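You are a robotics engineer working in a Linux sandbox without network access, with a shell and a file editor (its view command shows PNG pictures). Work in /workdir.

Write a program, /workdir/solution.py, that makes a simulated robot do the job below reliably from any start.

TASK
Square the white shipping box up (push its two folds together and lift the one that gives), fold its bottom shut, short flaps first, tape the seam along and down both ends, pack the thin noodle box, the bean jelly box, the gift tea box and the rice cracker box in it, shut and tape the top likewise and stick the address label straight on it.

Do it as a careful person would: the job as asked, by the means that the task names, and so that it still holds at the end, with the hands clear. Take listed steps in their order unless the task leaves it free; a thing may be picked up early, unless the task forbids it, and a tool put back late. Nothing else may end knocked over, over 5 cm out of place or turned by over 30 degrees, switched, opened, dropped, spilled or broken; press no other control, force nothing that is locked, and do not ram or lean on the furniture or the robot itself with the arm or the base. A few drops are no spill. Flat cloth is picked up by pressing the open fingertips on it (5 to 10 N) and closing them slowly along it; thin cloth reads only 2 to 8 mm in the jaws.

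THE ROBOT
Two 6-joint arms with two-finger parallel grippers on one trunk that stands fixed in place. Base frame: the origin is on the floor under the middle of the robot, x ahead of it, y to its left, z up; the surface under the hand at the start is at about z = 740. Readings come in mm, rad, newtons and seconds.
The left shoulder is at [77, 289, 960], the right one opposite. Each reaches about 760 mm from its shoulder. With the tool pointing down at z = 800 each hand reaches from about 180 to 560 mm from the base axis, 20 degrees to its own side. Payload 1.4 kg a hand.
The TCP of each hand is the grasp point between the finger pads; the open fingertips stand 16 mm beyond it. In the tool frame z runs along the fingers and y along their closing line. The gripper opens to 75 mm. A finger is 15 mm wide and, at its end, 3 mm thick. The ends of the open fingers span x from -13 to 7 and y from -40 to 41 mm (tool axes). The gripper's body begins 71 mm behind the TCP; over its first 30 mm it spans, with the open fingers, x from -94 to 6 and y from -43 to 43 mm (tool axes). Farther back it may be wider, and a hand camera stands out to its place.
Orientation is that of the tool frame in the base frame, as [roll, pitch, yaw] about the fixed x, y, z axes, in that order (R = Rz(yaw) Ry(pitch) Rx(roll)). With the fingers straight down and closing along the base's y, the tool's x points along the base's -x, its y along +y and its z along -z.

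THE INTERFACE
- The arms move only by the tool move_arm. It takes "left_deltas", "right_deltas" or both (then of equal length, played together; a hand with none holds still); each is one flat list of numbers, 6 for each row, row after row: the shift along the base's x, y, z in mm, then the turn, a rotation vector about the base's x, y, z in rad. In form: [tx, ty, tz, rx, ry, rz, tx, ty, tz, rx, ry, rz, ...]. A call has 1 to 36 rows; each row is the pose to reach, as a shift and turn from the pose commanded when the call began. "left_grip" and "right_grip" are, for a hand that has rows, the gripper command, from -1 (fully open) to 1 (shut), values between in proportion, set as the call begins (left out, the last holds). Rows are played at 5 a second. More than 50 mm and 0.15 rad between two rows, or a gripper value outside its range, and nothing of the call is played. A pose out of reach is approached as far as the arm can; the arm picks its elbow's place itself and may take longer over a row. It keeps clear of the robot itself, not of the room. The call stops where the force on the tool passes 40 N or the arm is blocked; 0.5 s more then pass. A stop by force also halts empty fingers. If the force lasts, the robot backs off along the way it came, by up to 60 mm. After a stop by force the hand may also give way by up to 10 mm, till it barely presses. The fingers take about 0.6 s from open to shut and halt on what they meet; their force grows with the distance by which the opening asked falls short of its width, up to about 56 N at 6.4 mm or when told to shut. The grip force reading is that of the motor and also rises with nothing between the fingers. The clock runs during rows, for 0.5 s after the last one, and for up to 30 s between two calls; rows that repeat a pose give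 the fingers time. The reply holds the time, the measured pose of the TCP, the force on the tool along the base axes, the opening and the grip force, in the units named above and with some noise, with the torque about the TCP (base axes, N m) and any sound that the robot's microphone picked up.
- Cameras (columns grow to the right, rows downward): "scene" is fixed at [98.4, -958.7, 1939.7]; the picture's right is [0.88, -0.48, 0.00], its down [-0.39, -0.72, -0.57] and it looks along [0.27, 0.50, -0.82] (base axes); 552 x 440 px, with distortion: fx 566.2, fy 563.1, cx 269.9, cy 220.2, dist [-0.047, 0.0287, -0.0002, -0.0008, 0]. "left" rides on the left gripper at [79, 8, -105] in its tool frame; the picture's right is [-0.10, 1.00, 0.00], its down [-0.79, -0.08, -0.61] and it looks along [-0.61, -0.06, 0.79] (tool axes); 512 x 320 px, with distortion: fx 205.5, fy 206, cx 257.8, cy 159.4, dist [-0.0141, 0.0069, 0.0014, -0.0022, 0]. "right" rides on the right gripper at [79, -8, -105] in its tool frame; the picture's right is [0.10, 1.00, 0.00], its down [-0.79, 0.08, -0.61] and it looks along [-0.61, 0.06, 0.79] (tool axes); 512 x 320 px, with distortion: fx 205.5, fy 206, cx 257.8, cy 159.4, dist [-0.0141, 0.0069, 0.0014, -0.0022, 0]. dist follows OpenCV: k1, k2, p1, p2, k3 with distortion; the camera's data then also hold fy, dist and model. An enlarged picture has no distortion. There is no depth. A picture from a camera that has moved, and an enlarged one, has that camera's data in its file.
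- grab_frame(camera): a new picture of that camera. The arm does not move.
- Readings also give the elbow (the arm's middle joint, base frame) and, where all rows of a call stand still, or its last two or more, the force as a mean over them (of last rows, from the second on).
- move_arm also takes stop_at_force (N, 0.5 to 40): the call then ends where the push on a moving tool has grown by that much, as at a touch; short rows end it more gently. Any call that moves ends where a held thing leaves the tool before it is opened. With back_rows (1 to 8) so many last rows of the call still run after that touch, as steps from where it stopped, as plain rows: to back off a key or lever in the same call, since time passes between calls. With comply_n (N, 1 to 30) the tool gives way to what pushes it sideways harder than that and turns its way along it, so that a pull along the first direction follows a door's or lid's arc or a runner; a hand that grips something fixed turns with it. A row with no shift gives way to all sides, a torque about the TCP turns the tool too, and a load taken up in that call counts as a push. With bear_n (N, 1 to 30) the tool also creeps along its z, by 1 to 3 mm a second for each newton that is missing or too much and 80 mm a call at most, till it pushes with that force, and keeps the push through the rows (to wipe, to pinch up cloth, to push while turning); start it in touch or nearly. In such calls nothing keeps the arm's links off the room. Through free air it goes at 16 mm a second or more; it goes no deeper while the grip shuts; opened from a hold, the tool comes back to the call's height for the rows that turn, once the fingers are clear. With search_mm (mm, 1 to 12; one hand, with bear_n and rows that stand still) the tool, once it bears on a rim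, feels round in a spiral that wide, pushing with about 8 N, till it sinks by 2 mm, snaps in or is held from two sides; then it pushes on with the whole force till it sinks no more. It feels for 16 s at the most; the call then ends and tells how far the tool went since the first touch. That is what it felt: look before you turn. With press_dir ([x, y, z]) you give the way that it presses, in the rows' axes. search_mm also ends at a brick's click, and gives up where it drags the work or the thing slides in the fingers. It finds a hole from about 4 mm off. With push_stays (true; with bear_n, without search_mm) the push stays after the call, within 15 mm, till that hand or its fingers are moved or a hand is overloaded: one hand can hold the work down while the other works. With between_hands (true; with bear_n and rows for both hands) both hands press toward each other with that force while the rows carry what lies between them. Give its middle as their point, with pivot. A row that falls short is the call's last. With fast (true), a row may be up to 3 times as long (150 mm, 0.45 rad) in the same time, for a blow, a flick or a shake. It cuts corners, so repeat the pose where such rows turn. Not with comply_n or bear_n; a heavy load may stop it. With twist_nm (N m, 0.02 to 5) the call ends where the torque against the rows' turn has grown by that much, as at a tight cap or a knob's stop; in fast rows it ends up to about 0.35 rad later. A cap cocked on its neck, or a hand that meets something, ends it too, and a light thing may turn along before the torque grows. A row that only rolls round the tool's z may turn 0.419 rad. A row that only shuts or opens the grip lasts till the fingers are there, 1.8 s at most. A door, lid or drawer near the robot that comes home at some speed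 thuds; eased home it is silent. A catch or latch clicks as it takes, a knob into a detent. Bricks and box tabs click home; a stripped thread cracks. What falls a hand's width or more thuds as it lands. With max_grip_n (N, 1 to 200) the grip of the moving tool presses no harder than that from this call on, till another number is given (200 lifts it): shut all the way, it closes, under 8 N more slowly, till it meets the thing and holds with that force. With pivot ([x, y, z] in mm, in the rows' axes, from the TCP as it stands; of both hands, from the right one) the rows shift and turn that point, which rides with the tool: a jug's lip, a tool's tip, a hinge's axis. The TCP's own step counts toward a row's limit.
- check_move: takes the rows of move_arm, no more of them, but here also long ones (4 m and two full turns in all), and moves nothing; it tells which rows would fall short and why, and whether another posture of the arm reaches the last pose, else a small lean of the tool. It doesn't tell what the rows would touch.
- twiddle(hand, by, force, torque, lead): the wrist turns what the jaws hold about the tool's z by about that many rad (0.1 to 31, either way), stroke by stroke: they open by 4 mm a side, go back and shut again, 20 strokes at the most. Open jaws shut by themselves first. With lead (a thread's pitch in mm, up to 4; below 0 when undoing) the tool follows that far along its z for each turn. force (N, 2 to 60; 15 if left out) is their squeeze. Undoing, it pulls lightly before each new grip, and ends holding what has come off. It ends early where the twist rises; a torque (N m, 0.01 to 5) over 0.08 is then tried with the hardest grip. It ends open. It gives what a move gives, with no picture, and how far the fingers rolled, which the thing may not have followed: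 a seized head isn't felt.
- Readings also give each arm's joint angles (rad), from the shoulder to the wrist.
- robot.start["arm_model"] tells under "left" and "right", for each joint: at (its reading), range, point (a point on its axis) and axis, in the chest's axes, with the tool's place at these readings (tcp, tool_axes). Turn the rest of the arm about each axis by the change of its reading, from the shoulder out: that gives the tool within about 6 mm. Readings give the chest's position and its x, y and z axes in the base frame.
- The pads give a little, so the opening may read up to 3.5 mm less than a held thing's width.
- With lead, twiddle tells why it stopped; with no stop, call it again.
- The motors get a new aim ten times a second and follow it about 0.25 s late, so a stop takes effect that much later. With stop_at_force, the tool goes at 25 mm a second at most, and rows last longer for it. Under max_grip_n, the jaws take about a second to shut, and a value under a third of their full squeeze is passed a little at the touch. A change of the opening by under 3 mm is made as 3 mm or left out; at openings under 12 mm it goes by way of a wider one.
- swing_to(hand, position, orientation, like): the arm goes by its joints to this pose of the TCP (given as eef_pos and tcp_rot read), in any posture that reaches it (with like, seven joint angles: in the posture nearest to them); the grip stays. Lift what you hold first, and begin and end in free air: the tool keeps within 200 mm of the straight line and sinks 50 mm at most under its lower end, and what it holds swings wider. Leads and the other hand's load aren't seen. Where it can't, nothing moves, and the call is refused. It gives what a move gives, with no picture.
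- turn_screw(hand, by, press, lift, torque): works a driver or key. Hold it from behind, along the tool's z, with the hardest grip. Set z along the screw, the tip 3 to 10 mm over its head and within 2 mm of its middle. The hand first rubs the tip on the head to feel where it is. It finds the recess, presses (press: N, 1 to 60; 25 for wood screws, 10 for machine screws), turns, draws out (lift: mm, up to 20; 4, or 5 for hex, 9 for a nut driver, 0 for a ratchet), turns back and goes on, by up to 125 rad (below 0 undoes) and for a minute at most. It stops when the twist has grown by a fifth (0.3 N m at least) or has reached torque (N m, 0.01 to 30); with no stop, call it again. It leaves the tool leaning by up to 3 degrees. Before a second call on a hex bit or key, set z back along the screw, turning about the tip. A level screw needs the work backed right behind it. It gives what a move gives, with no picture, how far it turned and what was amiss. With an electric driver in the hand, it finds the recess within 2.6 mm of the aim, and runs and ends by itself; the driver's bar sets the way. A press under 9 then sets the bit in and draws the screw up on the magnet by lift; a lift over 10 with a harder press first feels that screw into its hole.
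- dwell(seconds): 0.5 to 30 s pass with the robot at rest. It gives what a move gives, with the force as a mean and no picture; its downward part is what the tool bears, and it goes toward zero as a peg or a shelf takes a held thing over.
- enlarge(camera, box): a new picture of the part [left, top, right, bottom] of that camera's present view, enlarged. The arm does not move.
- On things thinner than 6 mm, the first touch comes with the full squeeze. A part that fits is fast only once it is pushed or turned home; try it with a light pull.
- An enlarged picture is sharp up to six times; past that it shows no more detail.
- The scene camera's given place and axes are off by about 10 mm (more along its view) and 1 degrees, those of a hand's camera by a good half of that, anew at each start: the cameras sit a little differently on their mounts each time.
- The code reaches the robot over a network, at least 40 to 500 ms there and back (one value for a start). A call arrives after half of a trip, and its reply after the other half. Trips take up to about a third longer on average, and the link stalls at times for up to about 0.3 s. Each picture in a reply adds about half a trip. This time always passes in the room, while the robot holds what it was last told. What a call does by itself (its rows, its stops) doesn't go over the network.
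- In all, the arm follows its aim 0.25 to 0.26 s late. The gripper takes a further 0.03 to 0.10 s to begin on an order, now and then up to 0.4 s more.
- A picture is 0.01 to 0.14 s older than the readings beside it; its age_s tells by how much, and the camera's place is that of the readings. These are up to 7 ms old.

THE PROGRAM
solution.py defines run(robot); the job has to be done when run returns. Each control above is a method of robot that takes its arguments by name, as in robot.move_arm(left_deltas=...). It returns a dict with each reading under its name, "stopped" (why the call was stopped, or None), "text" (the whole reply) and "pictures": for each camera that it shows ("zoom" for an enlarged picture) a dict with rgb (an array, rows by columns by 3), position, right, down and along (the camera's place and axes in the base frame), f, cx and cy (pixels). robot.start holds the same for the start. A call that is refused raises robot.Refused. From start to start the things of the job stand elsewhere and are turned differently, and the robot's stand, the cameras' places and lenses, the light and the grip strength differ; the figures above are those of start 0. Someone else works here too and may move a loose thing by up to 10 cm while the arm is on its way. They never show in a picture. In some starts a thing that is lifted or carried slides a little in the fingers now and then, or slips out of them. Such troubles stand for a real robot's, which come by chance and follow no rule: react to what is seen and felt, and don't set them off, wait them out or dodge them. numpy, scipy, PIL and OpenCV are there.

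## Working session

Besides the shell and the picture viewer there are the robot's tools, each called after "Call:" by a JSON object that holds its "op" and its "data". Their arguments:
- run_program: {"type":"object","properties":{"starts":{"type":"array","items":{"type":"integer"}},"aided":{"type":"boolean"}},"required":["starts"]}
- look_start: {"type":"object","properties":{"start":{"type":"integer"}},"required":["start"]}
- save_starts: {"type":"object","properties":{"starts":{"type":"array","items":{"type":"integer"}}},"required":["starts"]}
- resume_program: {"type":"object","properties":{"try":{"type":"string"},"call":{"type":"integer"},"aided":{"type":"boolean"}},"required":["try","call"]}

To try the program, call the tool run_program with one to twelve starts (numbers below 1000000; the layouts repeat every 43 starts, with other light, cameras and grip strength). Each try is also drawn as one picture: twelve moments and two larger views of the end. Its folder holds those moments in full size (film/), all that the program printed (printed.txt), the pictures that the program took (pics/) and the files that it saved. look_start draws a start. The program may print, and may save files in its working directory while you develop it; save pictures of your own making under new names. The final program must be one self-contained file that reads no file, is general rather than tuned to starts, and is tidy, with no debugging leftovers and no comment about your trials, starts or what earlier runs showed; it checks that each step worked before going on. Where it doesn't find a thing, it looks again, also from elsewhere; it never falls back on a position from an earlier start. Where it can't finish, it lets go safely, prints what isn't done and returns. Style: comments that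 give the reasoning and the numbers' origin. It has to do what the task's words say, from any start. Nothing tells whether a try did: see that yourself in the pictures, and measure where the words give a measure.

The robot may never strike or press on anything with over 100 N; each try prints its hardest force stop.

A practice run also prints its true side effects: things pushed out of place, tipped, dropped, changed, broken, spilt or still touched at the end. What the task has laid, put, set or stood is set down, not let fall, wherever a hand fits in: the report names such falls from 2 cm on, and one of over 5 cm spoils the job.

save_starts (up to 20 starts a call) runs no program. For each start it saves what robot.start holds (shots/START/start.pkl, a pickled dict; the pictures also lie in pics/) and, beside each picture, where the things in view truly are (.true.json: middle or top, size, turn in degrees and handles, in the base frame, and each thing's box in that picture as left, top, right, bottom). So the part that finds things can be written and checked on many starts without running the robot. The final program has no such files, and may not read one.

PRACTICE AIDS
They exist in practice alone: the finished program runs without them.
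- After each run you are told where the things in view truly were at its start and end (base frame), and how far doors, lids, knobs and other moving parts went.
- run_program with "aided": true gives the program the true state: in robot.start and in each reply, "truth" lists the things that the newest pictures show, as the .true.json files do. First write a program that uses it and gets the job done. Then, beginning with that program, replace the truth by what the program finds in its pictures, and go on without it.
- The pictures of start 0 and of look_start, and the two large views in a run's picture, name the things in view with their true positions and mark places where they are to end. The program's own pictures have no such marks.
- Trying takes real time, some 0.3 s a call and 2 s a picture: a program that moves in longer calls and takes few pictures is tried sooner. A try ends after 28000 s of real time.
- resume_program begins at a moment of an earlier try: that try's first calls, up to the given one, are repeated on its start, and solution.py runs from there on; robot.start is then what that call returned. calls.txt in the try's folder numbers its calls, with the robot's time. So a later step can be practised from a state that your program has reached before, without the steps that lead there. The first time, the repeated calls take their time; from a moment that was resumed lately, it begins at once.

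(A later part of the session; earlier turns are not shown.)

Call:
{"op": "run_program", "data": {"starts": [0], "aided": true}}

```text
start 0: the program ran to its end; ended at 2 s after 7 calls; force stops 0; side effects: none; picture: runs/002_start0/film.png
truly, at the start (base frame, mm): white shipping box middle [407.0, -203.0, 742.0], turned -99.0 degrees; thin noodle box middle [559.0, 148.0, 754.0], turned -15.0 degrees; white shipping box inside top [363.0, -196.0, 828.0], turned -99.0 degrees; bean jelly box middle [393.0, -26.0, 755.0], turned -8.0 degrees; gift tea box middle [407.0, 55.0, 760.0], turned -1.0 degrees; rice cracker box middle [396.0, 154.0, 760.0], turned -90.0 degrees; address label middle [597.0, -10.0, 815.0], turned -67.0 degrees; white shipping box left bottom flap middle [324.0, -154.0, 749.0], turned to 0.0 degrees (shut 90.0, open 0.0); white shipping box front bottom flap middle [315.0, -188.0, 742.0], turned to 0.0 degrees (shut 90.0, open 0.0); white shipping box left wall middle [413.0, -168.0, 749.0], turned to 2.0 degrees (shut 90.0, open 0.0); white shipping box back bottom flap middle [287.0, -355.0, 752.0], turned to 0.0 degrees (shut 90.0, open 0.0); white shipping box back wall middle [380.0, -371.0, 752.0], turned to 178.0 degrees (shut 90.0, open 0.0); white shipping box left top flap middle [502.0, -183.0, 749.0], turned to 0.0 degrees (shut 90.0, open 0.0); white shipping box front top flap middle [500.0, -218.0, 742.0], turned to 0.0 degrees (shut 90.0, open 0.0); white shipping box right bottom flap middle [285.0, -391.0, 745.0], turned to -0.0 degrees (shut 90.0, open 0.0); white shipping box right wall middle [374.0, -405.0, 745.0], turned to 2.0 degrees (shut 90.0, open 0.0)
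truly, at the end (base frame, mm): white shipping box middle [407.0, -203.0, 742.0], turned -99.0 degrees; thin noodle box middle [559.0, 148.0, 754.0], turned -15.0 degrees; white shipping box inside top [363.0, -196.0, 828.0], turned -99.0 degrees; bean jelly box middle [393.0, -26.0, 755.0], turned -8.0 degrees; gift tea box middle [407.0, 55.0, 760.0], turned -1.0 degrees; rice cracker box middle [396.0, 154.0, 760.0], turned -90.0 degrees; address label middle [597.0, -10.0, 815.0], turned -67.0 degrees; white shipping box left bottom flap middle [324.0, -154.0, 749.0], turned to 0.0 degrees (shut 90.0, open 0.0); white shipping box front bottom flap middle [315.0, -188.0, 742.0], turned to 0.0 degrees (shut 90.0, open 0.0); white shipping box left wall middle [413.0, -168.0, 749.0], turned to 2.0 degrees (shut 90.0, open 0.0); white shipping box back bottom flap middle [287.0, -355.0, 752.0], turned to 0.0 degrees (shut 90.0, open 0.0); white shipping box back wall middle [380.0, -371.0, 752.0], turned to 178.0 degrees (shut 90.0, open 0.0); white shipping box left top flap middle [502.0, -183.0, 749.0], turned to 0.0 degrees (shut 90.0, open 0.0); white shipping box front top flap middle [500.0, -218.0, 742.0], turned to 0.0 degrees (shut 90.0, open 0.0); white shipping box right bottom flap middle [285.0, -391.0, 745.0], turned to -0.0 degrees (shut 90.0, open 0.0); white shipping box right wall middle [374.0, -405.0, 745.0], turned to 2.0 degrees (shut 90.0, open 0.0)
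truly, parts that move: white shipping box left bottom flap turns from 90 (shut) to 0 (open) degrees: 0 at the start, 0 to 0 on the way, 0 at the end; white shipping box front bottom flap turns from 90 (shut) to 0 (open) degrees: 0 at the start, 0 to 0 on the way, 0 at the end; white shipping box left wall turns from 90 (shut) to 0 (open) degrees: 2 at the start, 2 to 2 on the way, 2 at the end; white shipping box back bottom flap turns from 90 (shut) to 0 (open) degrees: 0 at the start, 0 to 0 on the way, 0 at the end; white shipping box back wall turns from 90 (shut) to 0 (open) degrees: 178 at the start, 178 to 178 on the way, 178 at the end; white shipping box left top flap turns from 90 (shut) to 0 (open) degrees: 0 at the start, 0 to 0 on the way, 0 at the end; white shipping box front top flap turns from 90 (shut) to 0 (open) degrees: 0 at the start, 0 to 0 on the way, 0 at the end; white shipping box right bottom flap turns from 90 (shut) to 0 (open) degrees: -0 at the start, -0 to -0 on the way, -0 at the end
.0, 114.0, 0.0], 'yaw': -67.0, 'tilt': 0, 'foot_top_z': [814.0, 816.0]}, {'name': 'white shipping box left bottom flap', 'centre': [324.0, -154.0, 749.0], 'handles': [[286.0, -175.0, 750.0]], 'moves': 'turns', 'axis': [-0.16, -0.99, 0.03], 'pivot': [367.0, -161.0, 749.0], 'now': 0.0, 'shut_open': [90.0, 0.0]}, {'name': 'white shipping box front bottom flap', 'centre': [315.0, -188.0, 742.0], 'handles': [[287.0, -144.0, 742.0]], 'moves': 'turns', 'axis': [0.16, 0.99, 0.0], 'pivot': [357.0, -195.0, 742.0], 'now': 0.0, 'shut_open': [90.0, 0.0]}, {'name': 'white shipping box left wall', 'centre': [413.0, -168.0, 749.0], 'moves': 'turns', 'axis': [-0.99, 0.16, 0.0], 'pivot': [399.0, -252.0, 750.0], 'now': 2.0, 'shut_open': [90.0, 0.0]}, {'name': 'white shipping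 box back bottom flap', 'centre': [287.0, -355.0, 752.0], 'handles': [[247.0, -388.0, 752.0]], 'moves': 'turns', 'axis': [-0.16, -0.99, 0.0], 'pivot': [330.0, -362.0, 752.0], 'now': 0.0, 'shut_open': [90.0, 0.0]}, {'name': 'white shipping box back wall', 'centre': [380.0, -371.0, 752.0], 'moves': 'turns', 'axis': [-0.99, 0.16, 0.0], 'pivot': [360.0, -489.0, 750.0], 'now': 178.0, 'shut_open': [90.0, 0.0]}, {'name': 'white shipping box left top flap', 'centre': [502.0, -183.0, 749.0], 'handles': [[536.0, -188.0, 749.0]], 'moves': 'turns', 'axis': [0.16, 0.99, -0.03], 'pivot': [459.0, -176.0, 749.0], 'now': 0.0, 'shut_open': [90.0, 0.0]}, {'name': 'white shipping box front top flap', 'centre': [500.0, -218.0, 742.0], 'handles': [[534.0, -224.0, 742.0]], 'moves': 'turns', 'axis': [-0.16, -0.99, 0.0], 'pivot': [457.0, -211.0, 742.0], 'now': 0.0, 'shut_open': [90.0, 0.0]}, {'name': 'white shipping box right bottom flap', 'centre': [285.0, -391.0, 745.0], 'handles': [[256.0, -358.0, 744.0]], 'moves': 'turns', 'axis': [0.16, 0.99, -0.03], 'pivot': [328.0, -398.0, 745.0], 'now': -0.0, 'shut_open': [90.0, 0.0]}, {'name': 'white shipping box right wall', 'centre': [374.0, -405.0, 745.0], 'moves': 'turns', 'axis': [-0.99, 0.16, 0.0], 'pivot': [388.0, -321.0, 743.0], 'now': 2.0, 'shut_open': [90.0, 0.0]}]
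1.98 times; it has an f, cx and cy of its own (443, 552, 3)
4.37 times; it has an f, cx and cy of its own (443, 552, 3)
3.63 times; it has an f, cx and cy of its own (443, 552, 3)
4.38 times; it has an f, cx and cy of its own (443, 552, 3)
3.97 times; it has an f, cx and cy of its own (443, 552, 3)
3.52 times; it has an f, cx and cy of its own (443, 552, 3)
5.85 times; it has an f, cx and cy of its own (443, 552, 3)
```

```bash
cd /workdir; ls -R runs/002_start0; cat runs/002_start0/calls.txt; python3 -c "
import cv2,numpy as np,glob
f=sorted(glob.glob('runs/002_start0/pics/*zoom*.png'));print(f)
ims=[cv2.imread(x) for x in f]
ims=ims[1:]
cv2.imwrite('v/a.png',np.vstack([np.hstack(ims[i*3:i*3+3]) for i in range(2)]))
"
```

```text
runs/002_start0:
calls.txt
film
film.png
pics
printed.txt
solution.py

runs/002_start0/film:
00_0s.png
01_0s.png
02_0s.png
03_0s.png
04_0s.png
05_0s.png
06_2s.png
07_2s.png
08_2s.png
09_2s.png
10_2s.png
11_2s.png

runs/002_start0/pics:
000_left.json
000_left.png
000_right.json
000_right.png
000_scene.json
000_scene.png
001_zoom.json
001_zoom.png
002_zoom.json
002_zoom.png
003_zoom.json
003_zoom.png
004_zoom.json
004_zoom.png
005_zoom.json
005_zoom.png
006_zoom.json
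006_zoom.png
007_zoom.json
007_zoom.png
1 0.1 s enlarge
2 0.4 s enlarge
3 0.7 s enlarge
4 1.1 s enlarge
5 1.4 s enlarge
6 1.7 s enlarge
7 2.0 s enlarge
['runs/002_start0/pics/001_zoom.png', 'runs/002_start0/pics/002_zoom.png', 'runs/002_start0/pics/003_zoom.png', 'runs/002_start0/pics/004_zoom.png', 'runs/002_start0/pics/005_zoom.png', 'runs/002_start0/pics/006_zoom.png', 'runs/002_start0/pics/007_zoom.png']
```

View /workdir/v/a.png

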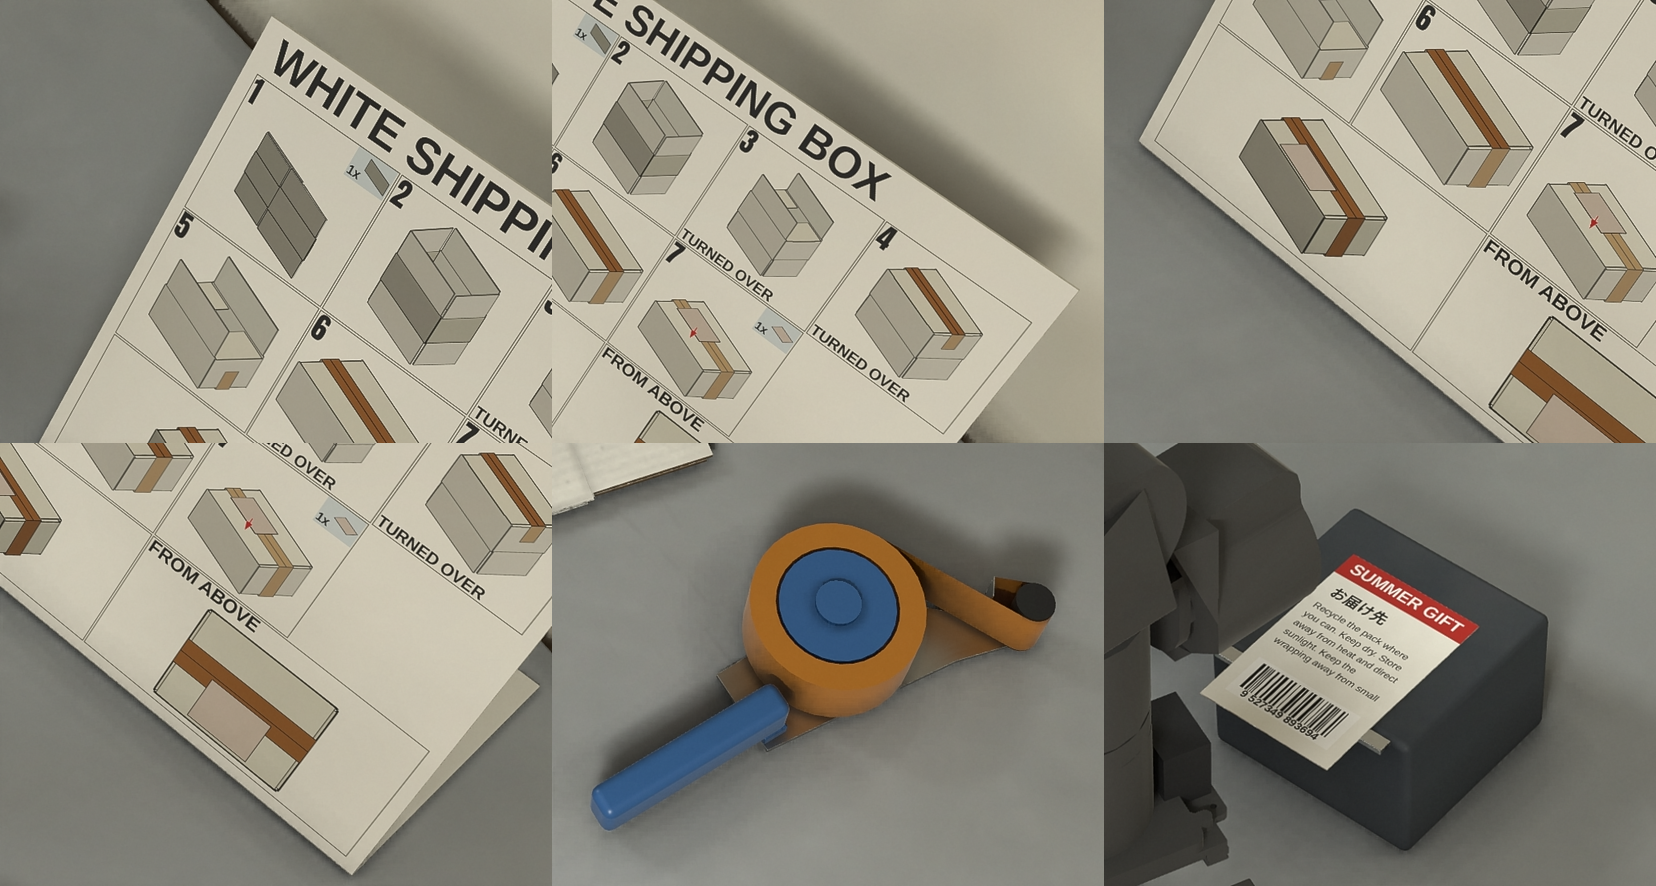

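View /workdir/runs/002_start0/film.png

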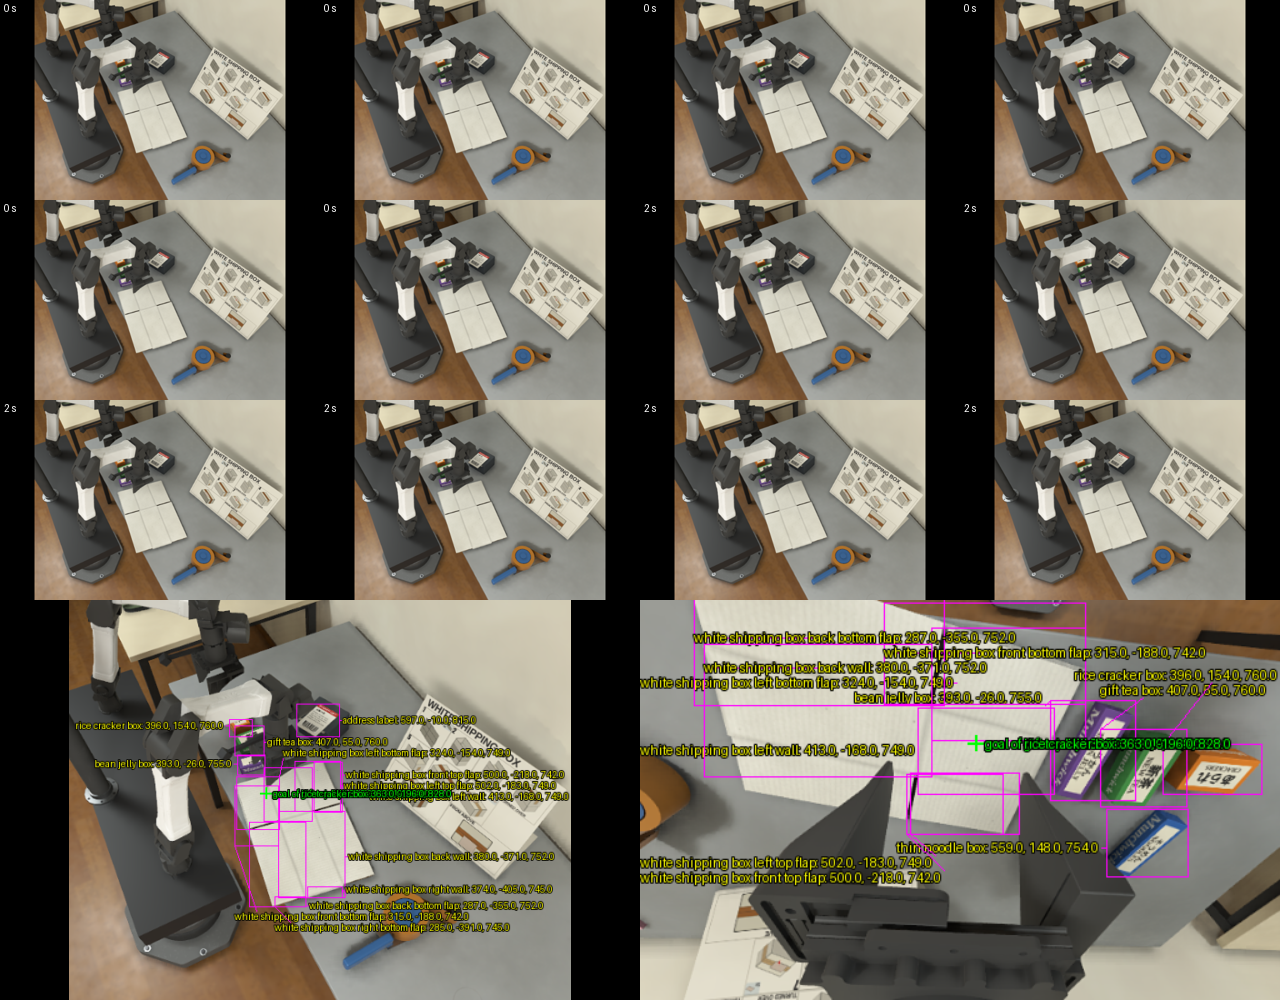

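```bash
cd /workdir; cat > kin.py <<'EOF'
import numpy as np
from scipy.spatial.transform import Rotation as Rot
def rv(v): return Rot.from_rotvec(v).as_matrix()
def rotax(a,t):
    x,y,z=a; c,s=np.cos(t),np.sin(t); C=1-c
    return np.array([[c+x*x*C,x*y*C-z*s,x*z*C+y*s],[y*x*C+z*s,c+y*y*C,y*z*C-x*s],[z*x*C-y*s,z*y*C+x*s,c+z*z*C]])
class Kin:
    def __init__(s,m,chest):
        k=[0,1,3,4,5,6]
        s.at=np.array(m['at'])[k]; s.rng=np.array(m['range'])[k]
        s.pt=np.array(m['point'])[k]+chest; s.ax=np.array(m['axis'])[k]; s.ax/=np.linalg.norm(s.ax,axis=1)[:,None]
        s.tcp=np.array(m['tcp'])+chest; s.R=Rot.from_matrix(np.array(m['tool_axes']).T).as_matrix()
    def fk(s,q,full=False):
        R=np.eye(3); t=np.zeros(3); P=[];A=[]
        for i in range(6):
            P.append(R@s.pt[i]+t); A.append(R@s.ax[i])
            Ri=rotax(s.ax[i],q[i]-s.at[i]); t=t+R@(s.pt[i]-Ri@s.pt[i]); R=R@Ri
        p=R@s.tcp+t; Rt=R@s.R
        return (p,Rt,np.array(P),np.array(A)) if full else (p,Rt)
    def ik(s,p,R,q0=None,n=60):
        q=s.at.copy() if q0 is None else np.array(q0,float)
        for it in range(n):
            pp,RR,P,A=s.fk(q,True)
            e=np.r_[p-pp,200*Rot.from_matrix(R@RR.T).as_rotvec()]
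            if np.linalg.norm(e)<0.05: break
            J=np.vstack([np.cross(A,pp-P).T,200*A.T])
            d=np.linalg.solve(J.T@J+100*np.eye(6),J.T@e)
            d*=min(1,0.4/np.abs(d).max())
            q=np.clip(q+d,s.rng[:,0],s.rng[:,1])
        return q,np.linalg.norm(e)
EOF
python3 -c "
import pickle,numpy as np
from kin import *
np.set_printoptions(precision=2,suppress=True)
for i in (0,5):
  s=pickle.load(open(f'shots/{i}/start.pkl','rb'))
  for h in ('left','right'):
    K=Kin(s['arm_model'][h],np.array(s['chest position']))
    for q in ([0,0,np.pi/2,0,np.pi/2,0],[0,0,0,0,np.pi/2,0]):
        p,R,P,A=K.fk(q,True); print(h,q,p,R.tolist(),P.round(1).tolist(),A.round(2).tolist(),sep='\n  ') if i==0 else print(p)
"
cat > solution.py <<'EOF'
import numpy as np, cv2, os, time
def run(robot):
    print(os.getcwd(), os.listdir('.'), __file__)
    try:
        import kin; print('import ok')
    except Exception as e: print(e)
    print([x for x in dir(robot) if not x.startswith('_')])
    t=time.time()
    rows=[]
    for i in range(1,13): rows+=[-2*i,-35*i,2*i,0,0,-0.03*i]
    r=robot.move_arm(right_deltas=rows)
    print(time.time()-t,r['text'],list(r.keys()),list(r['pictures']))
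    t=time.time()
    r=robot.grab_frame(camera='right')
    print(time.time()-t,r['text'],list(r.keys()),list(r['pictures']))
    print(r.get('truth'))
    t=time.time()
    r=robot.dwell(seconds=10)
    print(time.time()-t,r['text'])
    r=robot.check_move(right_deltas=[100,0,0,0,0,0,400,0,0,0,0,0])
    print(r)
EOF
```

```text
left
  [0, 0, 1.5707963267948966, 0, 1.5707963267948966, 0]
  [ 565.44  299.8  1239.78]
  [[-2.049385165341017e-05, -6.870204357791789e-05, 0.9999999974300154], [-9.475867702952553e-05, 0.9999999931505442, 6.870010131361287e-05], [-0.9999999953003976, -9.475726885634909e-05, -2.050036162784264e-05]]
  [[60.1, 299.8, 918.9], [80.1, 299.7, 959.8], [80.1, 299.8, 1223.8], [325.1, 299.7, 1283.8], [399.1, 299.8, 1323.3], [434.4, 299.8, 1283.7]]
  [[0.0, 0.0, -1.0], [0.0, 1.0, 0.0], [0.0, 1.0, -0.0], [0.0, 1.0, -0.0], [0.0, -0.0, 1.0], [-1.0, -0.0, 0.0]]
left
  [0, 0, 0, 0, 1.5707963267948966, 0]
  [  64.14  299.81 1709.18]
  [[0.9999999933534386, 0.0001134583228766191, 2.0501996118022386e-05], [-0.00011346011435744527, 0.9999999897439532, 8.740077205221987e-05], [-2.0492079562770217e-05, -8.740309763015962e-05, 0.9999999959703865]]
  [[60.1, 299.8, 918.9], [80.1, 299.7, 959.8], [80.1, 299.8, 1223.8], [20.1, 299.8, 1468.9], [-19.4, 299.8, 1542.9], [20.2, 299.8, 1578.2]]
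  [[0.0, 0.0, -1.0], [0.0, 1.0, 0.0], [0.0, 1.0, -0.0], [0.0, 1.0, -0.0], [-1.0, 0.0, 0.0], [-0.0, -0.0, -1.0]]
right
  [0, 0, 1.5707963267948966, 0, 1.5707963267948966, 0]
  [ 565.34 -300.17 1239.73]
  [[3.6986090013666966e-05, 1.4875015875030486e-05, 0.9999999992053816], [5.051503676262799e-05, 0.999999998613455, -1.487688421990908e-05], [-0.9999999980401304, 5.0515586960327476e-05, 3.6985338550390995e-05]]
  [[60.1, -300.2, 918.9], [80.1, -300.1, 959.8], [80.1, -300.1, 1223.8], [325.1, -300.1, 1283.8], [399.1, -300.2, 1323.2], [434.4, -300.2, 1283.8]]
  [[0.0, 0.0, 1.0], [0.0, 1.0, 0.0], [0.0, 1.0, -0.0], [0.0, 1.0, -0.0], [0.0, -0.0, -1.0], [1.0, -0.0, 0.0]]
right
  [0, 0, 0, 0, 1.5707963267948966, 0]
  [  64.16 -300.16 1709.08]
  [[0.9999999991862452, -1.6113472973435248e-05, -3.69846668192511e-05], [1.6114195162456507e-05, 0.9999999996795241, 1.9526502131349212e-05], [3.698435216760678e-05, -1.9527098093582927e-05, 0.9999999991254251]]
  [[60.1, -300.2, 918.9], [80.1, -300.1, 959.8], [80.1, -300.1, 1223.8], [20.1, -300.1, 1468.8], [-19.3, -300.2, 1542.8], [20.1, -300.2, 1578.1]]
  [[0.0, 0.0, 1.0], [0.0, 1.0, 0.0], [0.0, 1.0, -0.0], [0.0, 1.0, -0.0], [1.0, -0.0, 0.0], [-0.0, 0.0, 1.0]]
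[ 565.48  300.   1239.81]
[  64.22  299.97 1709.1 ]
[ 565.56 -300.09 1239.75]
[  64.26 -300.03 1709.11]
```

Call:
{"op": "run_program", "data": {"starts": [0], "aided": true}}

```text
start 0: the program ran to its end; ended at 14 s after 4 calls; force stops 0; side effects: none; picture: runs/003_start0/film.png
truly, at the start (base frame, mm): white shipping box middle [407.0, -203.0, 742.0], turned -99.0 degrees; thin noodle box middle [559.0, 148.0, 754.0], turned -15.0 degrees; white shipping box inside top [363.0, -196.0, 828.0], turned -99.0 degrees; bean jelly box middle [393.0, -26.0, 755.0], turned -8.0 degrees; gift tea box middle [407.0, 55.0, 760.0], turned -1.0 degrees; rice cracker box middle [396.0, 154.0, 760.0], turned -90.0 degrees; address label middle [597.0, -10.0, 815.0], turned -67.0 degrees; white shipping box left bottom flap middle [324.0, -154.0, 749.0], turned to 0.0 degrees (shut 90.0, open 0.0); white shipping box front bottom flap middle [315.0, -188.0, 742.0], turned to 0.0 degrees (shut 90.0, open 0.0); white shipping box left wall middle [413.0, -168.0, 749.0], turned to 2.0 degrees (shut 90.0, open 0.0); white shipping box back bottom flap middle [287.0, -355.0, 752.0], turned to 0.0 degrees (shut 90.0, open 0.0); white shipping box back wall middle [380.0, -371.0, 752.0], turned to 178.0 degrees (shut 90.0, open 0.0); white shipping box left top flap middle [502.0, -183.0, 749.0], turned to 0.0 degrees (shut 90.0, open 0.0); white shipping box front top flap middle [500.0, -218.0, 742.0], turned to 0.0 degrees (shut 90.0, open 0.0); white shipping box right bottom flap middle [285.0, -391.0, 745.0], turned to -0.0 degrees (shut 90.0, open 0.0); white shipping box right wall middle [374.0, -405.0, 745.0], turned to 2.0 degrees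 (shut 90.0, open 0.0)
truly, at the end (base frame, mm): white shipping box middle [407.0, -203.0, 742.0], turned -99.0 degrees; thin noodle box middle [559.0, 148.0, 754.0], turned -15.0 degrees; white shipping box inside top [363.0, -196.0, 828.0], turned -99.0 degrees; bean jelly box middle [393.0, -26.0, 755.0], turned -8.0 degrees; gift tea box middle [407.0, 55.0, 760.0], turned -1.0 degrees; rice cracker box middle [396.0, 154.0, 760.0], turned -90.0 degrees; address label middle [597.0, -10.0, 815.0], turned -67.0 degrees; blue tape gun middle [460.0, -657.0, 769.0], turned 2.0 degrees; white shipping box right wall middle [374.0, -405.0, 745.0], turned to 2.0 degrees (shut 90.0, open 0.0); white shipping box right bottom flap middle [285.0, -391.0, 745.0], turned to -0.0 degrees (shut 90.0, open 0.0); white shipping box back wall middle [380.0, -371.0, 752.0], turned to 178.0 degrees (shut 90.0, open 0.0); white shipping box right top flap middle [463.0, -420.0, 745.0], turned to -0.0 degrees (shut 90.0, open 0.0); white shipping box back bottom flap middle [287.0, -355.0, 752.0], turned to 0.0 degrees (shut 90.0, open 0.0); white shipping box back top flap middle [472.0, -386.0, 752.0], turned to 0.0 degrees (shut 90.0, open 0.0); white shipping box left bottom flap middle [324.0, -154.0, 749.0], turned to 0.0 degrees (shut 90.0, open 0.0); white shipping box left wall middle [413.0, -168.0, 749.0], turned to 2.0 degrees (shut 90.0, open 0.0)
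truly, parts that move: white shipping box left bottom flap turns from 90 (shut) to 0 (open) degrees: 0 at the start, 0 to 0 on the way, 0 at the end; white shipping box front bottom flap turns from 90 (shut) to 0 (open) degrees: 0 at the start, 0 to 0 on the way, 0 at the end; white shipping box left wall turns from 90 (shut) to 0 (open) degrees: 2 at the start, 2 to 2 on the way, 2 at the end; white shipping box back bottom flap turns from 90 (shut) to 0 (open) degrees: 0 at the start, 0 to 0 on the way, 0 at the end; white shipping box back wall turns from 90 (shut) to 0 (open) degrees: 178 at the start, 178 to 178 on the way, 178 at the end; white shipping box left top flap turns from 90 (shut) to 0 (open) degrees: 0 at the start, 0 to 0 on the way, 0 at the end; white shipping box front top flap turns from 90 (shut) to 0 (open) degrees: 0 at the start, 0 to 0 on the way, 0 at the end; white shipping box right bottom flap turns from 90 (shut) to 0 (open) degrees: -0 at the start, -0 to -0 on the way, -0 at the end
0, -26.0, 755.0], 'size': [130.0, 40.0, 30.0], 'yaw': -8.0, 'tilt': 0, 'foot_top_z': [740.0, 770.0]}, {'name': 'gift tea box', 'centre': [407.0, 55.0, 760.0], 'size': [100.0, 52.0, 40.0], 'yaw': -1.0, 'tilt': 0, 'foot_top_z': [740.0, 780.0]}, {'name': 'rice cracker box', 'centre': [396.0, 154.0, 760.0], 'size': [90.0, 54.0, 40.0], 'yaw': -90.0, 'tilt': 0, 'foot_top_z': [740.0, 780.0]}, {'name': 'address label', 'centre': [597.0, -10.0, 815.0], 'size': [76.0, 114.0, 0.0], 'yaw': -67.0, 'tilt': 0, 'foot_top_z': [814.0, 816.0]}, {'name': 'blue tape gun', 'centre': [460.0, -657.0, 769.0], 'size': [307.0, 125.0, 58.0], 'yaw': 2.0, 'tilt': 0, 'foot_top_z': [740.0, 798.0], 'handles': [[367.0, -678.0, 769.0]]}, {'name': 'white shipping box right wall', 'centre': [374.0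, -405.0, 745.0], 'moves': 'turns', 'axis': [-0.99, 0.16, 0.0], 'pivot': [388.0, -321.0, 743.0], 'now': 2.0, 'shut_open': [90.0, 0.0]}, {'name': 'white shipping box right bottom flap', 'centre': [285.0, -391.0, 745.0], 'handles': [[256.0, -358.0, 744.0]], 'moves': 'turns', 'axis': [0.16, 0.99, -0.03], 'pivot': [328.0, -398.0, 745.0], 'now': -0.0, 'shut_open': [90.0, 0.0]}, {'name': 'white shipping box back wall', 'centre': [380.0, -371.0, 752.0], 'moves': 'turns', 'axis': [-0.99, 0.16, 0.0], 'pivot': [360.0, -489.0, 750.0], 'now': 178.0, 'shut_open': [90.0, 0.0]}, {'name': 'white shipping box right top flap', 'centre': [463.0, -420.0, 745.0], 'handles': [[497.0, -425.0, 745.0]], 'moves': 'turns', 'axis': [-0.16, -0.99, 0.03], 'pivot': [420.0, -413.0, 745.0], 'now': -0.0, 'shut_open': [90.0, 0.0]}, {'name': 'white shipping box back bottom flap', 'centre': [287.0, -355.0, 752.0], 'handles': [[247.0, -388.0, 752.0]], 'moves': 'turns', 'axis': [-0.16, -0.99, 0.0], 'pivot': [330.0, -362.0, 752.0], 'now': 0.0, 'shut_open': [90.0, 0.0]}, {'name': 'white shipping box back top flap', 'centre': [472.0, -386.0, 752.0], 'handles': [[507.0, -391.0, 752.0]], 'moves': 'turns', 'axis': [0.16, 0.99, 0.0], 'pivot': [430.0, -379.0, 752.0], 'now': 0.0, 'shut_open': [90.0, 0.0]}, {'name': 'white shipping box left bottom flap', 'centre': [324.0, -154.0, 749.0], 'handles': [[286.0, -175.0, 750.0]], 'moves': 'turns', 'axis': [-0.16, -0.99, 0.03], 'pivot': [367.0, -161.0, 749.0], 'now': 0.0, 'shut_open': [90.0, 0.0]}, {'name': 'white shipping box left wall', 'centre': [413.0, -168.0, 749.0], 'moves': 'turns', 'axis': [-0.99, 0.16, 0.0], 'pivot': [399.0, -252.0, 750.0], 'now': 2.0, 'shut_open': [90.0, 0.0]}], 'pictures': {}}
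```

```bash
cd /workdir; cut -c1-700 runs/003_start0/printed.txt | grep -v "^left_"; ls runs/003_start0/pics; python3 -c "
import cv2,glob
f=sorted(glob.glob('runs/003_start0/pics/*right.png'))
cv2.imwrite('v/a.png',cv2.resize(cv2.imread(f[-1]),None,fx=2,fy=2,interpolation=cv2.INTER_CUBIC))"
```

```text
/workdir/runs/003_start0 ['.link', 'solution.py', 'printed.txt', 'pics'] solution.py
No module named 'kin'
['Refused', 'start']
2.4063570499420166 clock: 3.0
right_eef_pos: [311.5, -598.4, 980.0]
right_tcp_rot: [3.141, 0.009, 2.808]
right_ft_force: [-0.8, 2.1, -1.5]
right_ft_torque: [-0.06, -0.04, -0.03]
right_finger_gap: 74.9
right_finger_force: 0.1
right_joint angles: [-0.82, 0.649, 0.0, 0.962, 1.524, 1.566, -0.487]
right_elbow: [182.1, -430.8, 1170.2]
right hand out of reach, approached as far as the arm can: row 12 (row 12: joint 4 at its end (1 is at the shoulder); short by 34.0 mm and 0.035 rad)
right joints allow a turn about the tool's z of: [0.175, -1.571]
chest position: [0.1, -0.2, 959.8]
chest axes: [[1.0, 0.0, 0.0], [0.0, 1.0, 0.0], [0.0, 0.0, 1.0]] ['stopped', 'text', 'clock', 'left_eef_pos', 'left_tcp_rot', 'left_ft_force', 'left_ft_torque', 'left_finger_gap', 'left_finger_force', 'left_joint angles', 'left_elbow', 'right_eef_pos', 'right_tcp_rot', 'right_ft_force', 'right_ft_torque', 'right_finger_gap', 'right_finger_force', 'right_joint angles', 'right_elbow', 'right hand out of reach, approached as far as the arm can', "right joints allow a turn about the tool's z of", 'chest position', 'chest axes', 'truth', 'pictures'] []
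0.6392698287963867 taken ['stopped', 'text', 'taken', 'truth', 'pictures'] ['right']
[{'name': 'white shipping box', 'centre': [407.0, -203.0, 742.0], 'size': [240.0, 101.0, 4.0], 'yaw': -99.0, 'tilt': 0, 'foot_top_z': [740.0, 743.0]}, {'name': 'thin noodle box', 'centre': [559.0, 148.0, 754.0], 'size': [140.0, 48.0, 28.0], 'yaw': -15.0, 'tilt': 0, 'foot_top_z': [740.0, 768.0]}, {'name': 'white shipping box inside', 'top': [363.0, -196.0, 828.0], 'size': [228.0, 158.0], 'yaw': -99.0}, {'name': 'bean jelly box', 'centre': [393.0, -26.0, 755.0], 'size': [130.0, 40.0, 30.0], 'yaw': -8.0, 'tilt': 0, 'foot_top_z': [740.0, 770.0]}, {'name': 'gift tea box', 'centre': [407.0, 55.0, 760.0], 'size': [100.0, 52.0, 40.0], 'yaw': -1.0, 'tilt': 0, 'foot_top_z': [740.0, 780.0]}, {'name': '
7.880157232284546 clock: 14.1
right_eef_pos: [311.7, -598.6, 980.1]
right_tcp_rot: [3.141, 0.01, 2.808]
right_ft_force: [-1.9, 2.8, -2.0]
right_mean force: [-1.87, 2.3, -1.36]
right_ft_torque: [0.0, -0.03, 0.02]
right_finger_gap: 74.9
right_finger_force: 0.0
right_joint angles: [-0.82, 0.649, 0.0, 0.96, 1.524, 1.566, -0.487]
right_elbow: [182.1, -430.8, 1170.2]
chest position: [0.1, -0.2, 959.8]
chest axes: [[1.0, 0.0, 0.0], [0.0, 1.0, 0.0], [0.0, 0.0, 1.0]]
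{'stopped': None, 'text': 'right hand would fall short: row 1, 2 (row 1: joint 4 at its end (1 is at the shoulder); short by 94.0 mm and 0.0 rad; no clear posture reaches the last pose from here)', 'right hand would fall short': 'row 1, 2 (row 1: joint 4 at its end (1 is at the shoulder); short by 94.0 mm and 0.0 rad; no clear posture reaches the last pose from here)', 'truth': [{'name': 'white shipping box', 'centre': [407.0, -203.0, 742.0], 'size': [240.0, 101.0, 4.0], 'yaw': -99.0, 'tilt': 0, 'foot_top_z': [740.0, 743.0]}, {'name': 'thin noodle box', 'centre': [559.0, 148.0, 754.0], 'size': [140.0, 48.0, 28.0], 'yaw': -15.0, 'tilt': 0, 'foot_top_z': [740.0, 768.0]}, {'name': 'white shippi
000_left.json
000_left.png
000_right.json
000_right.png
000_scene.json
000_scene.png
002_right.json
002_right.png
```

View /workdir/v/a.png

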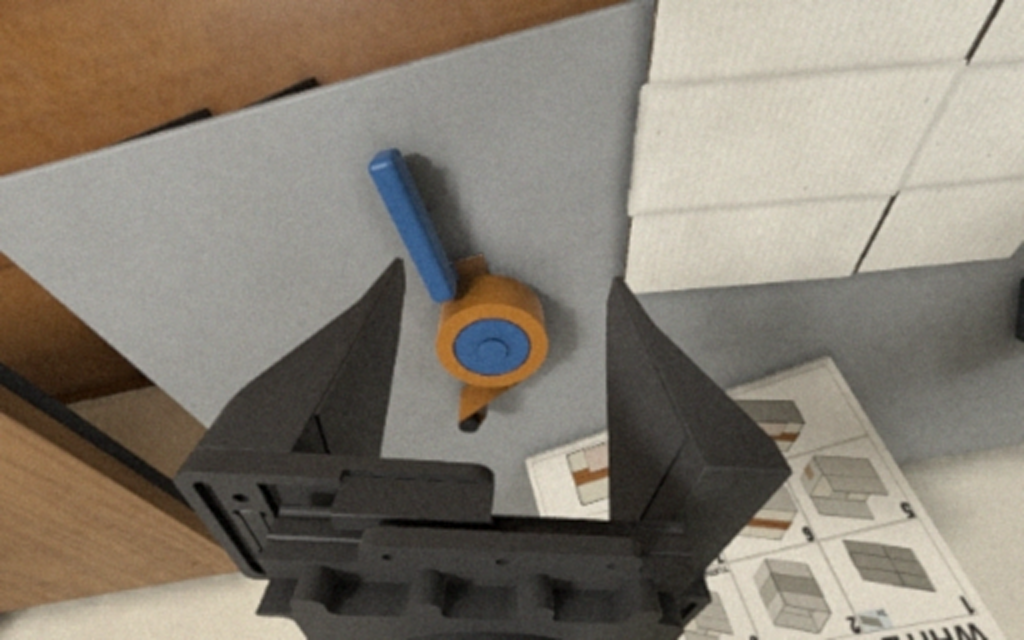

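```bash
cd /workdir; cat > dev.py <<'EOF'
import numpy as np, cv2, pickle, os, json, time
from scipy.spatial.transform import Rotation as Rot
from kin import *
np.set_printoptions(precision=1,suppress=True,linewidth=200)
A=lambda *x: np.array(x,float)
def unit(v): v=np.asarray(v,float); return v/np.linalg.norm(v)
def Rz(d): return rotax((0,0,1),np.radians(d))
def Ry(d): return rotax((0,1,0),np.radians(d))
def Rx(d): return rotax((1,0,0),np.radians(d))
def frame(z,x):
    z=unit(z); x=unit(np.asarray(x,float)-z*np.dot(x,z)); return np.c_[x,np.cross(z,x),z]
def frame_y(z,y):
    z=unit(z); y=unit(np.asarray(y,float)-z*np.dot(y,z)); return np.c_[np.cross(y,z),y,z]
DOWN=np.diag([-1.,1,-1])
def logR(R): return Rot.from_matrix(R).as_rotvec()
H=('left','right')
class Bot:
    def __init__(s,robot):
        s.r=robot; st=robot.start; s.n=0; s.log=open('log.txt','a'); s.shots=[]; s.hist=[]
        s0=pickle.load(open('/workdir/shots/0/start.pkl','rb'))
        s.K={h:Kin(s0['arm_model'][h],np.array(s0['chest position'])) for h in H}
        s.last={}; s.truth={}
        s.take(st)
        if 'left_eef_pos' not in s.last or 'right_eef_pos' not in s.last:
            s.take(robot.dwell(seconds=0.5))
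        s.cmd={h:s.pose(h) for h in H if h+'_eef_pos' in s.last}
    def take(s,r):
        s.last.update(r); s.reply=r
        for t in r.get('truth') or []: s.truth[t['name'].replace('white shipping ','')]=t
        s.hist.append({k:v for k,v in r.items() if k!='pictures'})
        return r
    def p(s,*a):
        print(*a,file=s.log,flush=True)
    def pose(s,h): return np.array(s.last[h+'_eef_pos'],float),Rot.from_euler('xyz',s.last[h+'_tcp_rot']).as_matrix()
    def q(s,h): return np.array(s.last[h+'_joint angles'])[[0,1,3,4,5,6]]
    def F(s,h): return np.array(s.last[h+'_ft_force'])
    def rep(s,h,tag=''):
        p,R=s.pose(h); c,C=s.cmd[h]
        s.p(f"{tag} t={s.last['clock']} {h[0]} p={p} e={p-c} er={np.degrees(logR(R@C.T))} F={s.F(h)} g={s.last[h+'_finger_gap']}/{s.last[h+'_finger_force']}")
    def rows(s,seq,grip=None,tag='',**kw):
        n=max(len(v) for v in seq.values())
        for i in range(0,n,36):
            a=dict(kw)
            for h,v in seq.items():
                v=list(v)+[v[-1]]*(n-len(v)); c,C=s.cmd[h]
                a[h+'_deltas']=[float(x) for p,R in v[i:i+36] for x in np.r_[p-c,logR(R@C.T)]]
                if grip and h in grip and i==0: a[h+'_grip']=float(grip[h])
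            r=s.take(s.r.move_arm(**a))
            extra=[l for l in r['text'].split('\n') if not l.startswith(('left_','right_','chest','clock')) and 'joints allow' not in l]
            for h,v in seq.items():
                s.cmd[h]=v[min(i+35,len(v)-1)]
                if r['stopped'] or any(h+' hand out of reach' in l for l in extra) or 'bear_n' in kw or 'comply_n' in kw: s.cmd[h]=s.pose(h)
            if extra or r['stopped']: s.p('   !',r['stopped'],extra)
            if r['stopped']: break
        for h in seq: s.rep(h,tag)
        return r
    def go(s,left=None,right=None,v=40,w=0.12,grip=None,hold=0,tag='',**kw):
        W={h:(x if isinstance(x,list) else [x]) for h,x in (('left',left),('right',right)) if x is not None}
        m=max(len(x) for x in W.values()); seq={h:[] for h in W}; cur={h:s.cmd[h] for h in W}
        for k in range(m):
            nx={}
            for h in W:
                p,R=W[h][min(k,len(W[h])-1)]
                nx[h]=(cur[h][0] if p is None else np.array(p,float),cur[h][1] if R is None else R)
            n=max(1,*[int(np.ceil(max(np.linalg.norm(nx[h][0]-cur[h][0])/v,np.linalg.norm(logR(nx[h][1]@cur[h][1].T))/w))) for h in W])
            for h in W:
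                d=logR(nx[h][1]@cur[h][1].T)
                for i in range(1,n+1): seq[h].append((cur[h][0]+(nx[h][0]-cur[h][0])*i/n,rv(d*i/n)@cur[h][1]))
            cur=nx
        for h in W: seq[h]+=[seq[h][-1]]*hold
        return s.rows(seq,grip,tag,**kw)
    def ik(s,h,p,R,q0=None):
        K=s.K[h]; q,e=K.ik(np.array(p,float),R,s.q(h) if q0 is None else q0)
        if e>1:
            q2,e2=K.ik(np.array(p,float),R,K.at)
            if e2<e: q,e=q2,e2
        if e>1: s.p('   IK fail',h,p,e,q.round(2).tolist())
        return q
    def jgo(s,left=None,right=None,v=45,w=0.14,grip=None,tag='',**kw):
        seq={}
        for h,x in (('left',left),('right',right)):
            if x is None: continue
            K=s.K[h]; q0=s.ik(h,*s.cmd[h]); q1=s.ik(h,x[0],x[1],q0); n=2
            while True:
                P=[K.fk(q0+(q1-q0)*i/n) for i in range(n+1)]
                m=max(max(np.linalg.norm(a[0]-b[0])/v,np.linalg.norm(logR(a[1]@b[1].T))/w) for a,b in zip(P,P[1:]))
                if m<=1: break
                n=int(n*m)+1
            seq[h]=P[1:]
        return s.rows(seq,grip,tag,**kw)
    def grip(s,h,g,n=4,**kw): return s.rows({h:[s.cmd[h]]*n},{h:g},'grip',**kw)
    def dwell(s,t): return s.take(s.r.dwell(seconds=t))
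    def shot(s,cam,box=None,tag=''):
        r=s.take(s.r.enlarge(camera=cam,box=[int(x) for x in box]) if box is not None else s.r.grab_frame(camera=cam))
        pic=dict(r['pictures']['zoom' if box is not None else cam]); pic['cam']=cam; pic['tag']=tag
        pic['state']={k:v for k,v in s.last.items() if k!='pictures'}; pic['truth']=dict(s.truth)
        pickle.dump(pic,open(f'shot{len(s.shots):03d}.pkl','wb')); s.shots.append(pic)
        return pic
    def look(s,p,size=300,tag='',cam='scene'):
        c=s.scene if hasattr(s,'scene') else None
        if c is None: c=s.scene=s.r.start['pictures'].get('scene') or s.shot('scene')
        d=np.array(p)-c['position']; z=d@c['along']; u=c['cx']+c['f']*(d@c['right'])/z; v=c['cy']+c['f']*(d@c['down'])/z; k=size/2*c['f']/z
        return s.shot('scene',[max(0,u-k*1.25),max(0,v-k),min(552,u+k*1.25),min(440,v+k)],tag)
    def angles(s,tag=''):
        s.p('   ang',tag,{k.replace('box ','').replace(' flap','').replace('bottom','b').replace('top','t'):t['now'] for k,t in sorted(s.truth.items()) if 'now' in t})
EOF
cat > mont.py <<'EOF'
import sys,glob,pickle,cv2,numpy as np
run=sorted(glob.glob('/workdir/runs/*'))[-1] if len(sys.argv)<2 or sys.argv[1]=='-' else glob.glob('/workdir/runs/'+sys.argv[1]+'*')[0]
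f=sorted(glob.glob(run+'/shot*.pkl'))
idx=list(range(len(f))) if len(sys.argv)<3 or sys.argv[2]=='-' else eval('list('+sys.argv[2]+')')
cols=int(sys.argv[3]) if len(sys.argv)>3 else 3
W=int(sys.argv[4]) if len(sys.argv)>4 else 500; Hh=int(W*0.78)
ims=[]
for i in idx:
    if i>=len(f): continue
    p=pickle.load(open(f[i],'rb')); im=np.ascontiguousarray(p['rgb'][...,::-1])
    k=min(W/im.shape[1],Hh/im.shape[0]); im=cv2.resize(im,None,fx=k,fy=k,interpolation=cv2.INTER_AREA if k<1 else cv2.INTER_CUBIC)
    c=np.zeros((Hh,W,3),np.uint8); c[:im.shape[0],:im.shape[1]]=im[:Hh,:W]
    cv2.putText(c,f"{i} {p['cam'][0]} {p['tag']}",(3,14),0,0.5,(0,255,255),1); ims.append(c)
while len(ims)%cols: ims.append(ims[0]*0)
cv2.imwrite('/workdir/v/a.png',np.vstack([np.hstack(ims[i:i+cols]) for i in range(0,len(ims),cols)])); print(run,len(f))
EOF
cat > solution.py <<'EOF'
import sys; sys.path.insert(0,'/workdir')
from dev import *
def run(robot):
    b=Bot(robot)
    # gripper seen from the side by the other hand
    b.jgo(left=([400,120,950],frame([0,-1,-0.3],[-1,0,0])),right=([400,-200,950],DOWN))
    b.shot('left'); b.look([400,-200,1020],300)
    b.shot('right')
    b.jgo(left=([330,150,980],DOWN),right=([430,-620,900],Rz(-30)@Ry(-10)@DOWN))
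    b.shot('right'); b.shot('right',[170,60,350,200])
    b.go(right=([520,-640,850],Rz(0)@Ry(-5)@DOWN))
    b.shot('right'); b.shot('right',[170,60,350,200])
    b.go(right=([520,-560,850],Rz(-70)@Ry(-5)@DOWN))
    b.shot('right'); b.shot('right',[170,100,350,240])
    b.p(b.truth.get('blue tape gun'))
EOF
```

```text
(no output)
```

Call:
{"op": "run_program", "data": {"starts": [0], "aided": true}}

```text
start 0: the program ran to its end; ended at 11 s after 13 calls; force stops 0; side effects: none; picture: runs/004_start0/film.png
truly, at the start (base frame, mm): white shipping box middle [407.0, -203.0, 742.0], turned -99.0 degrees; thin noodle box middle [559.0, 148.0, 754.0], turned -15.0 degrees; white shipping box inside top [363.0, -196.0, 828.0], turned -99.0 degrees; bean jelly box middle [393.0, -26.0, 755.0], turned -8.0 degrees; gift tea box middle [407.0, 55.0, 760.0], turned -1.0 degrees; rice cracker box middle [396.0, 154.0, 760.0], turned -90.0 degrees; address label middle [597.0, -10.0, 815.0], turned -67.0 degrees; white shipping box left bottom flap middle [324.0, -154.0, 749.0], turned to 0.0 degrees (shut 90.0, open 0.0); white shipping box front bottom flap middle [315.0, -188.0, 742.0], turned to 0.0 degrees (shut 90.0, open 0.0); white shipping box left wall middle [413.0, -168.0, 749.0], turned to 2.0 degrees (shut 90.0, open 0.0); white shipping box back bottom flap middle [287.0, -355.0, 752.0], turned to 0.0 degrees (shut 90.0, open 0.0); white shipping box back wall middle [380.0, -371.0, 752.0], turned to 178.0 degrees (shut 90.0, open 0.0); white shipping box left top flap middle [502.0, -183.0, 749.0], turned to 0.0 degrees (shut 90.0, open 0.0); white shipping box front top flap middle [500.0, -218.0, 742.0], turned to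 0.0 degrees (shut 90.0, open 0.0); white shipping box right bottom flap middle [285.0, -391.0, 745.0], turned to -0.0 degrees (shut 90.0, open 0.0); white shipping box right wall middle [374.0, -405.0, 745.0], turned to 2.0 degrees (shut 90.0, open 0.0)
truly, at the end (base frame, mm): white shipping box middle [407.0, -203.0, 742.0], turned -99.0 degrees; thin noodle box middle [559.0, 148.0, 754.0], turned -15.0 degrees; white shipping box inside top [363.0, -196.0, 828.0], turned -99.0 degrees; bean jelly box middle [393.0, -26.0, 755.0], turned -8.0 degrees; gift tea box middle [407.0, 55.0, 760.0], turned -1.0 degrees; rice cracker box middle [396.0, 154.0, 760.0], turned -90.0 degrees; address label middle [597.0, -10.0, 815.0], turned -67.0 degrees; blue tape gun middle [460.0, -657.0, 769.0], turned 2.0 degrees; white shipping box right top flap middle [463.0, -420.0, 745.0], turned to -0.0 degrees (shut 90.0, open 0.0); white shipping box right wall middle [374.0, -405.0, 745.0], turned to 2.0 degrees (shut 90.0, open 0.0); white shipping box back top flap middle [472.0, -386.0, 752.0], turned to 0.0 degrees (shut 90.0, open 0.0); white shipping box back wall middle [380.0, -371.0, 752.0], turned to 178.0 degrees (shut 90.0, open 0.0); white shipping box right bottom flap middle [285.0, -391.0, 745.0], turned to -0.0 degrees (shut 90.0, open 0.0); white shipping box back bottom flap middle [287.0, -355.0, 752.0], turned to 0.0 degrees (shut 90.0, open 0.0); white shipping box left bottom flap middle [324.0, -154.0, 749.0], turned to 0.0 degrees (shut 90.0, open 0.0); label feeder middle [621.0, 1.0, 777.0], turned -67.0 degrees
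truly, parts that move: white shipping box left bottom flap turns from 90 (shut) to 0 (open) degrees: 0 at the start, 0 to 0 on the way, 0 at the end; white shipping box front bottom flap turns from 90 (shut) to 0 (open) degrees: 0 at the start, 0 to 0 on the way, 0 at the end; white shipping box left wall turns from 90 (shut) to 0 (open) degrees: 2 at the start, 2 to 2 on the way, 2 at the end; white shipping box back bottom flap turns from 90 (shut) to 0 (open) degrees: 0 at the start, 0 to 0 on the way, 0 at the end; white shipping box back wall turns from 90 (shut) to 0 (open) degrees: 178 at the start, 178 to 178 on the way, 178 at the end; white shipping box left top flap turns from 90 (shut) to 0 (open) degrees: 0 at the start, 0 to 0 on the way, 0 at the end; white shipping box front top flap turns from 90 (shut) to 0 (open) degrees: 0 at the start, 0 to 0 on the way, 0 at the end; white shipping box right bottom flap turns from 90 (shut) to 0 (open) degrees: -0 at the start, -0 to -0 on the way, -0 at the end
```

```bash
cd /workdir; cat $(ls -d runs/* | tail -1)/log.txt; python3 mont.py
```

```text
 t=2.6 l p=[400.5 120.4 951.8] e=[0.5 0.4 1.8] er=[ 0.5 -0.5 -0.2] F=[-2.1 -2.9 -1.3] g=74.9/0.0
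 t=2.6 r p=[ 399.8 -198.   950.5] e=[-0.2  2.   0.5] er=[ 0.3 -0.3 -0.1] F=[-2.3  0.   0.1] g=74.9/0.1
 t=6.7 l p=[330.4 150.2 979.6] e=[ 0.4  0.2 -0.4] er=[-0.3  0.2 -0.1] F=[-1.9  1.6 -1.4] g=74.9/0.1
 t=6.7 r p=[ 427.8 -619.4  903.1] e=[-2.2  0.6  3.1] er=[-0.4  0.  -0.1] F=[-9.   8.1 -2.5] g=74.9/0.1
   ! None ['right hand out of reach, approached as far as the arm can: row 1 (row 1: joint 4 at its end (1 is at the shoulder); short by 5.0 mm and 0.017 rad)']
 t=8.2 r p=[ 443.3 -624.7  889.9] e=[0. 0. 0.] er=[0. 0. 0.] F=[-4.2  3.3 -1. ] g=74.9/0.0
   ! None ['right hand out of reach, approached as far as the arm can: row 2 (row 2: joint 4 at its end (1 is at the shoulder); short by 16.0 mm and 0.105 rad)']
 t=10.0 r p=[ 454.6 -614.3  887.8] e=[0. 0. 0.] er=[0. 0. 0.] F=[-0.7 -0.8 -0.3] g=74.9/0.0
{'name': 'blue tape gun', 'centre': [460.0, -657.0, 769.0], 'size': [307.0, 125.0, 58.0], 'yaw': 2.0, 'tilt': 0, 'foot_top_z': [740.0, 798.0], 'handles': [[367.0, -678.0, 769.0]]}
/workdir/runs/004_start0 9
```

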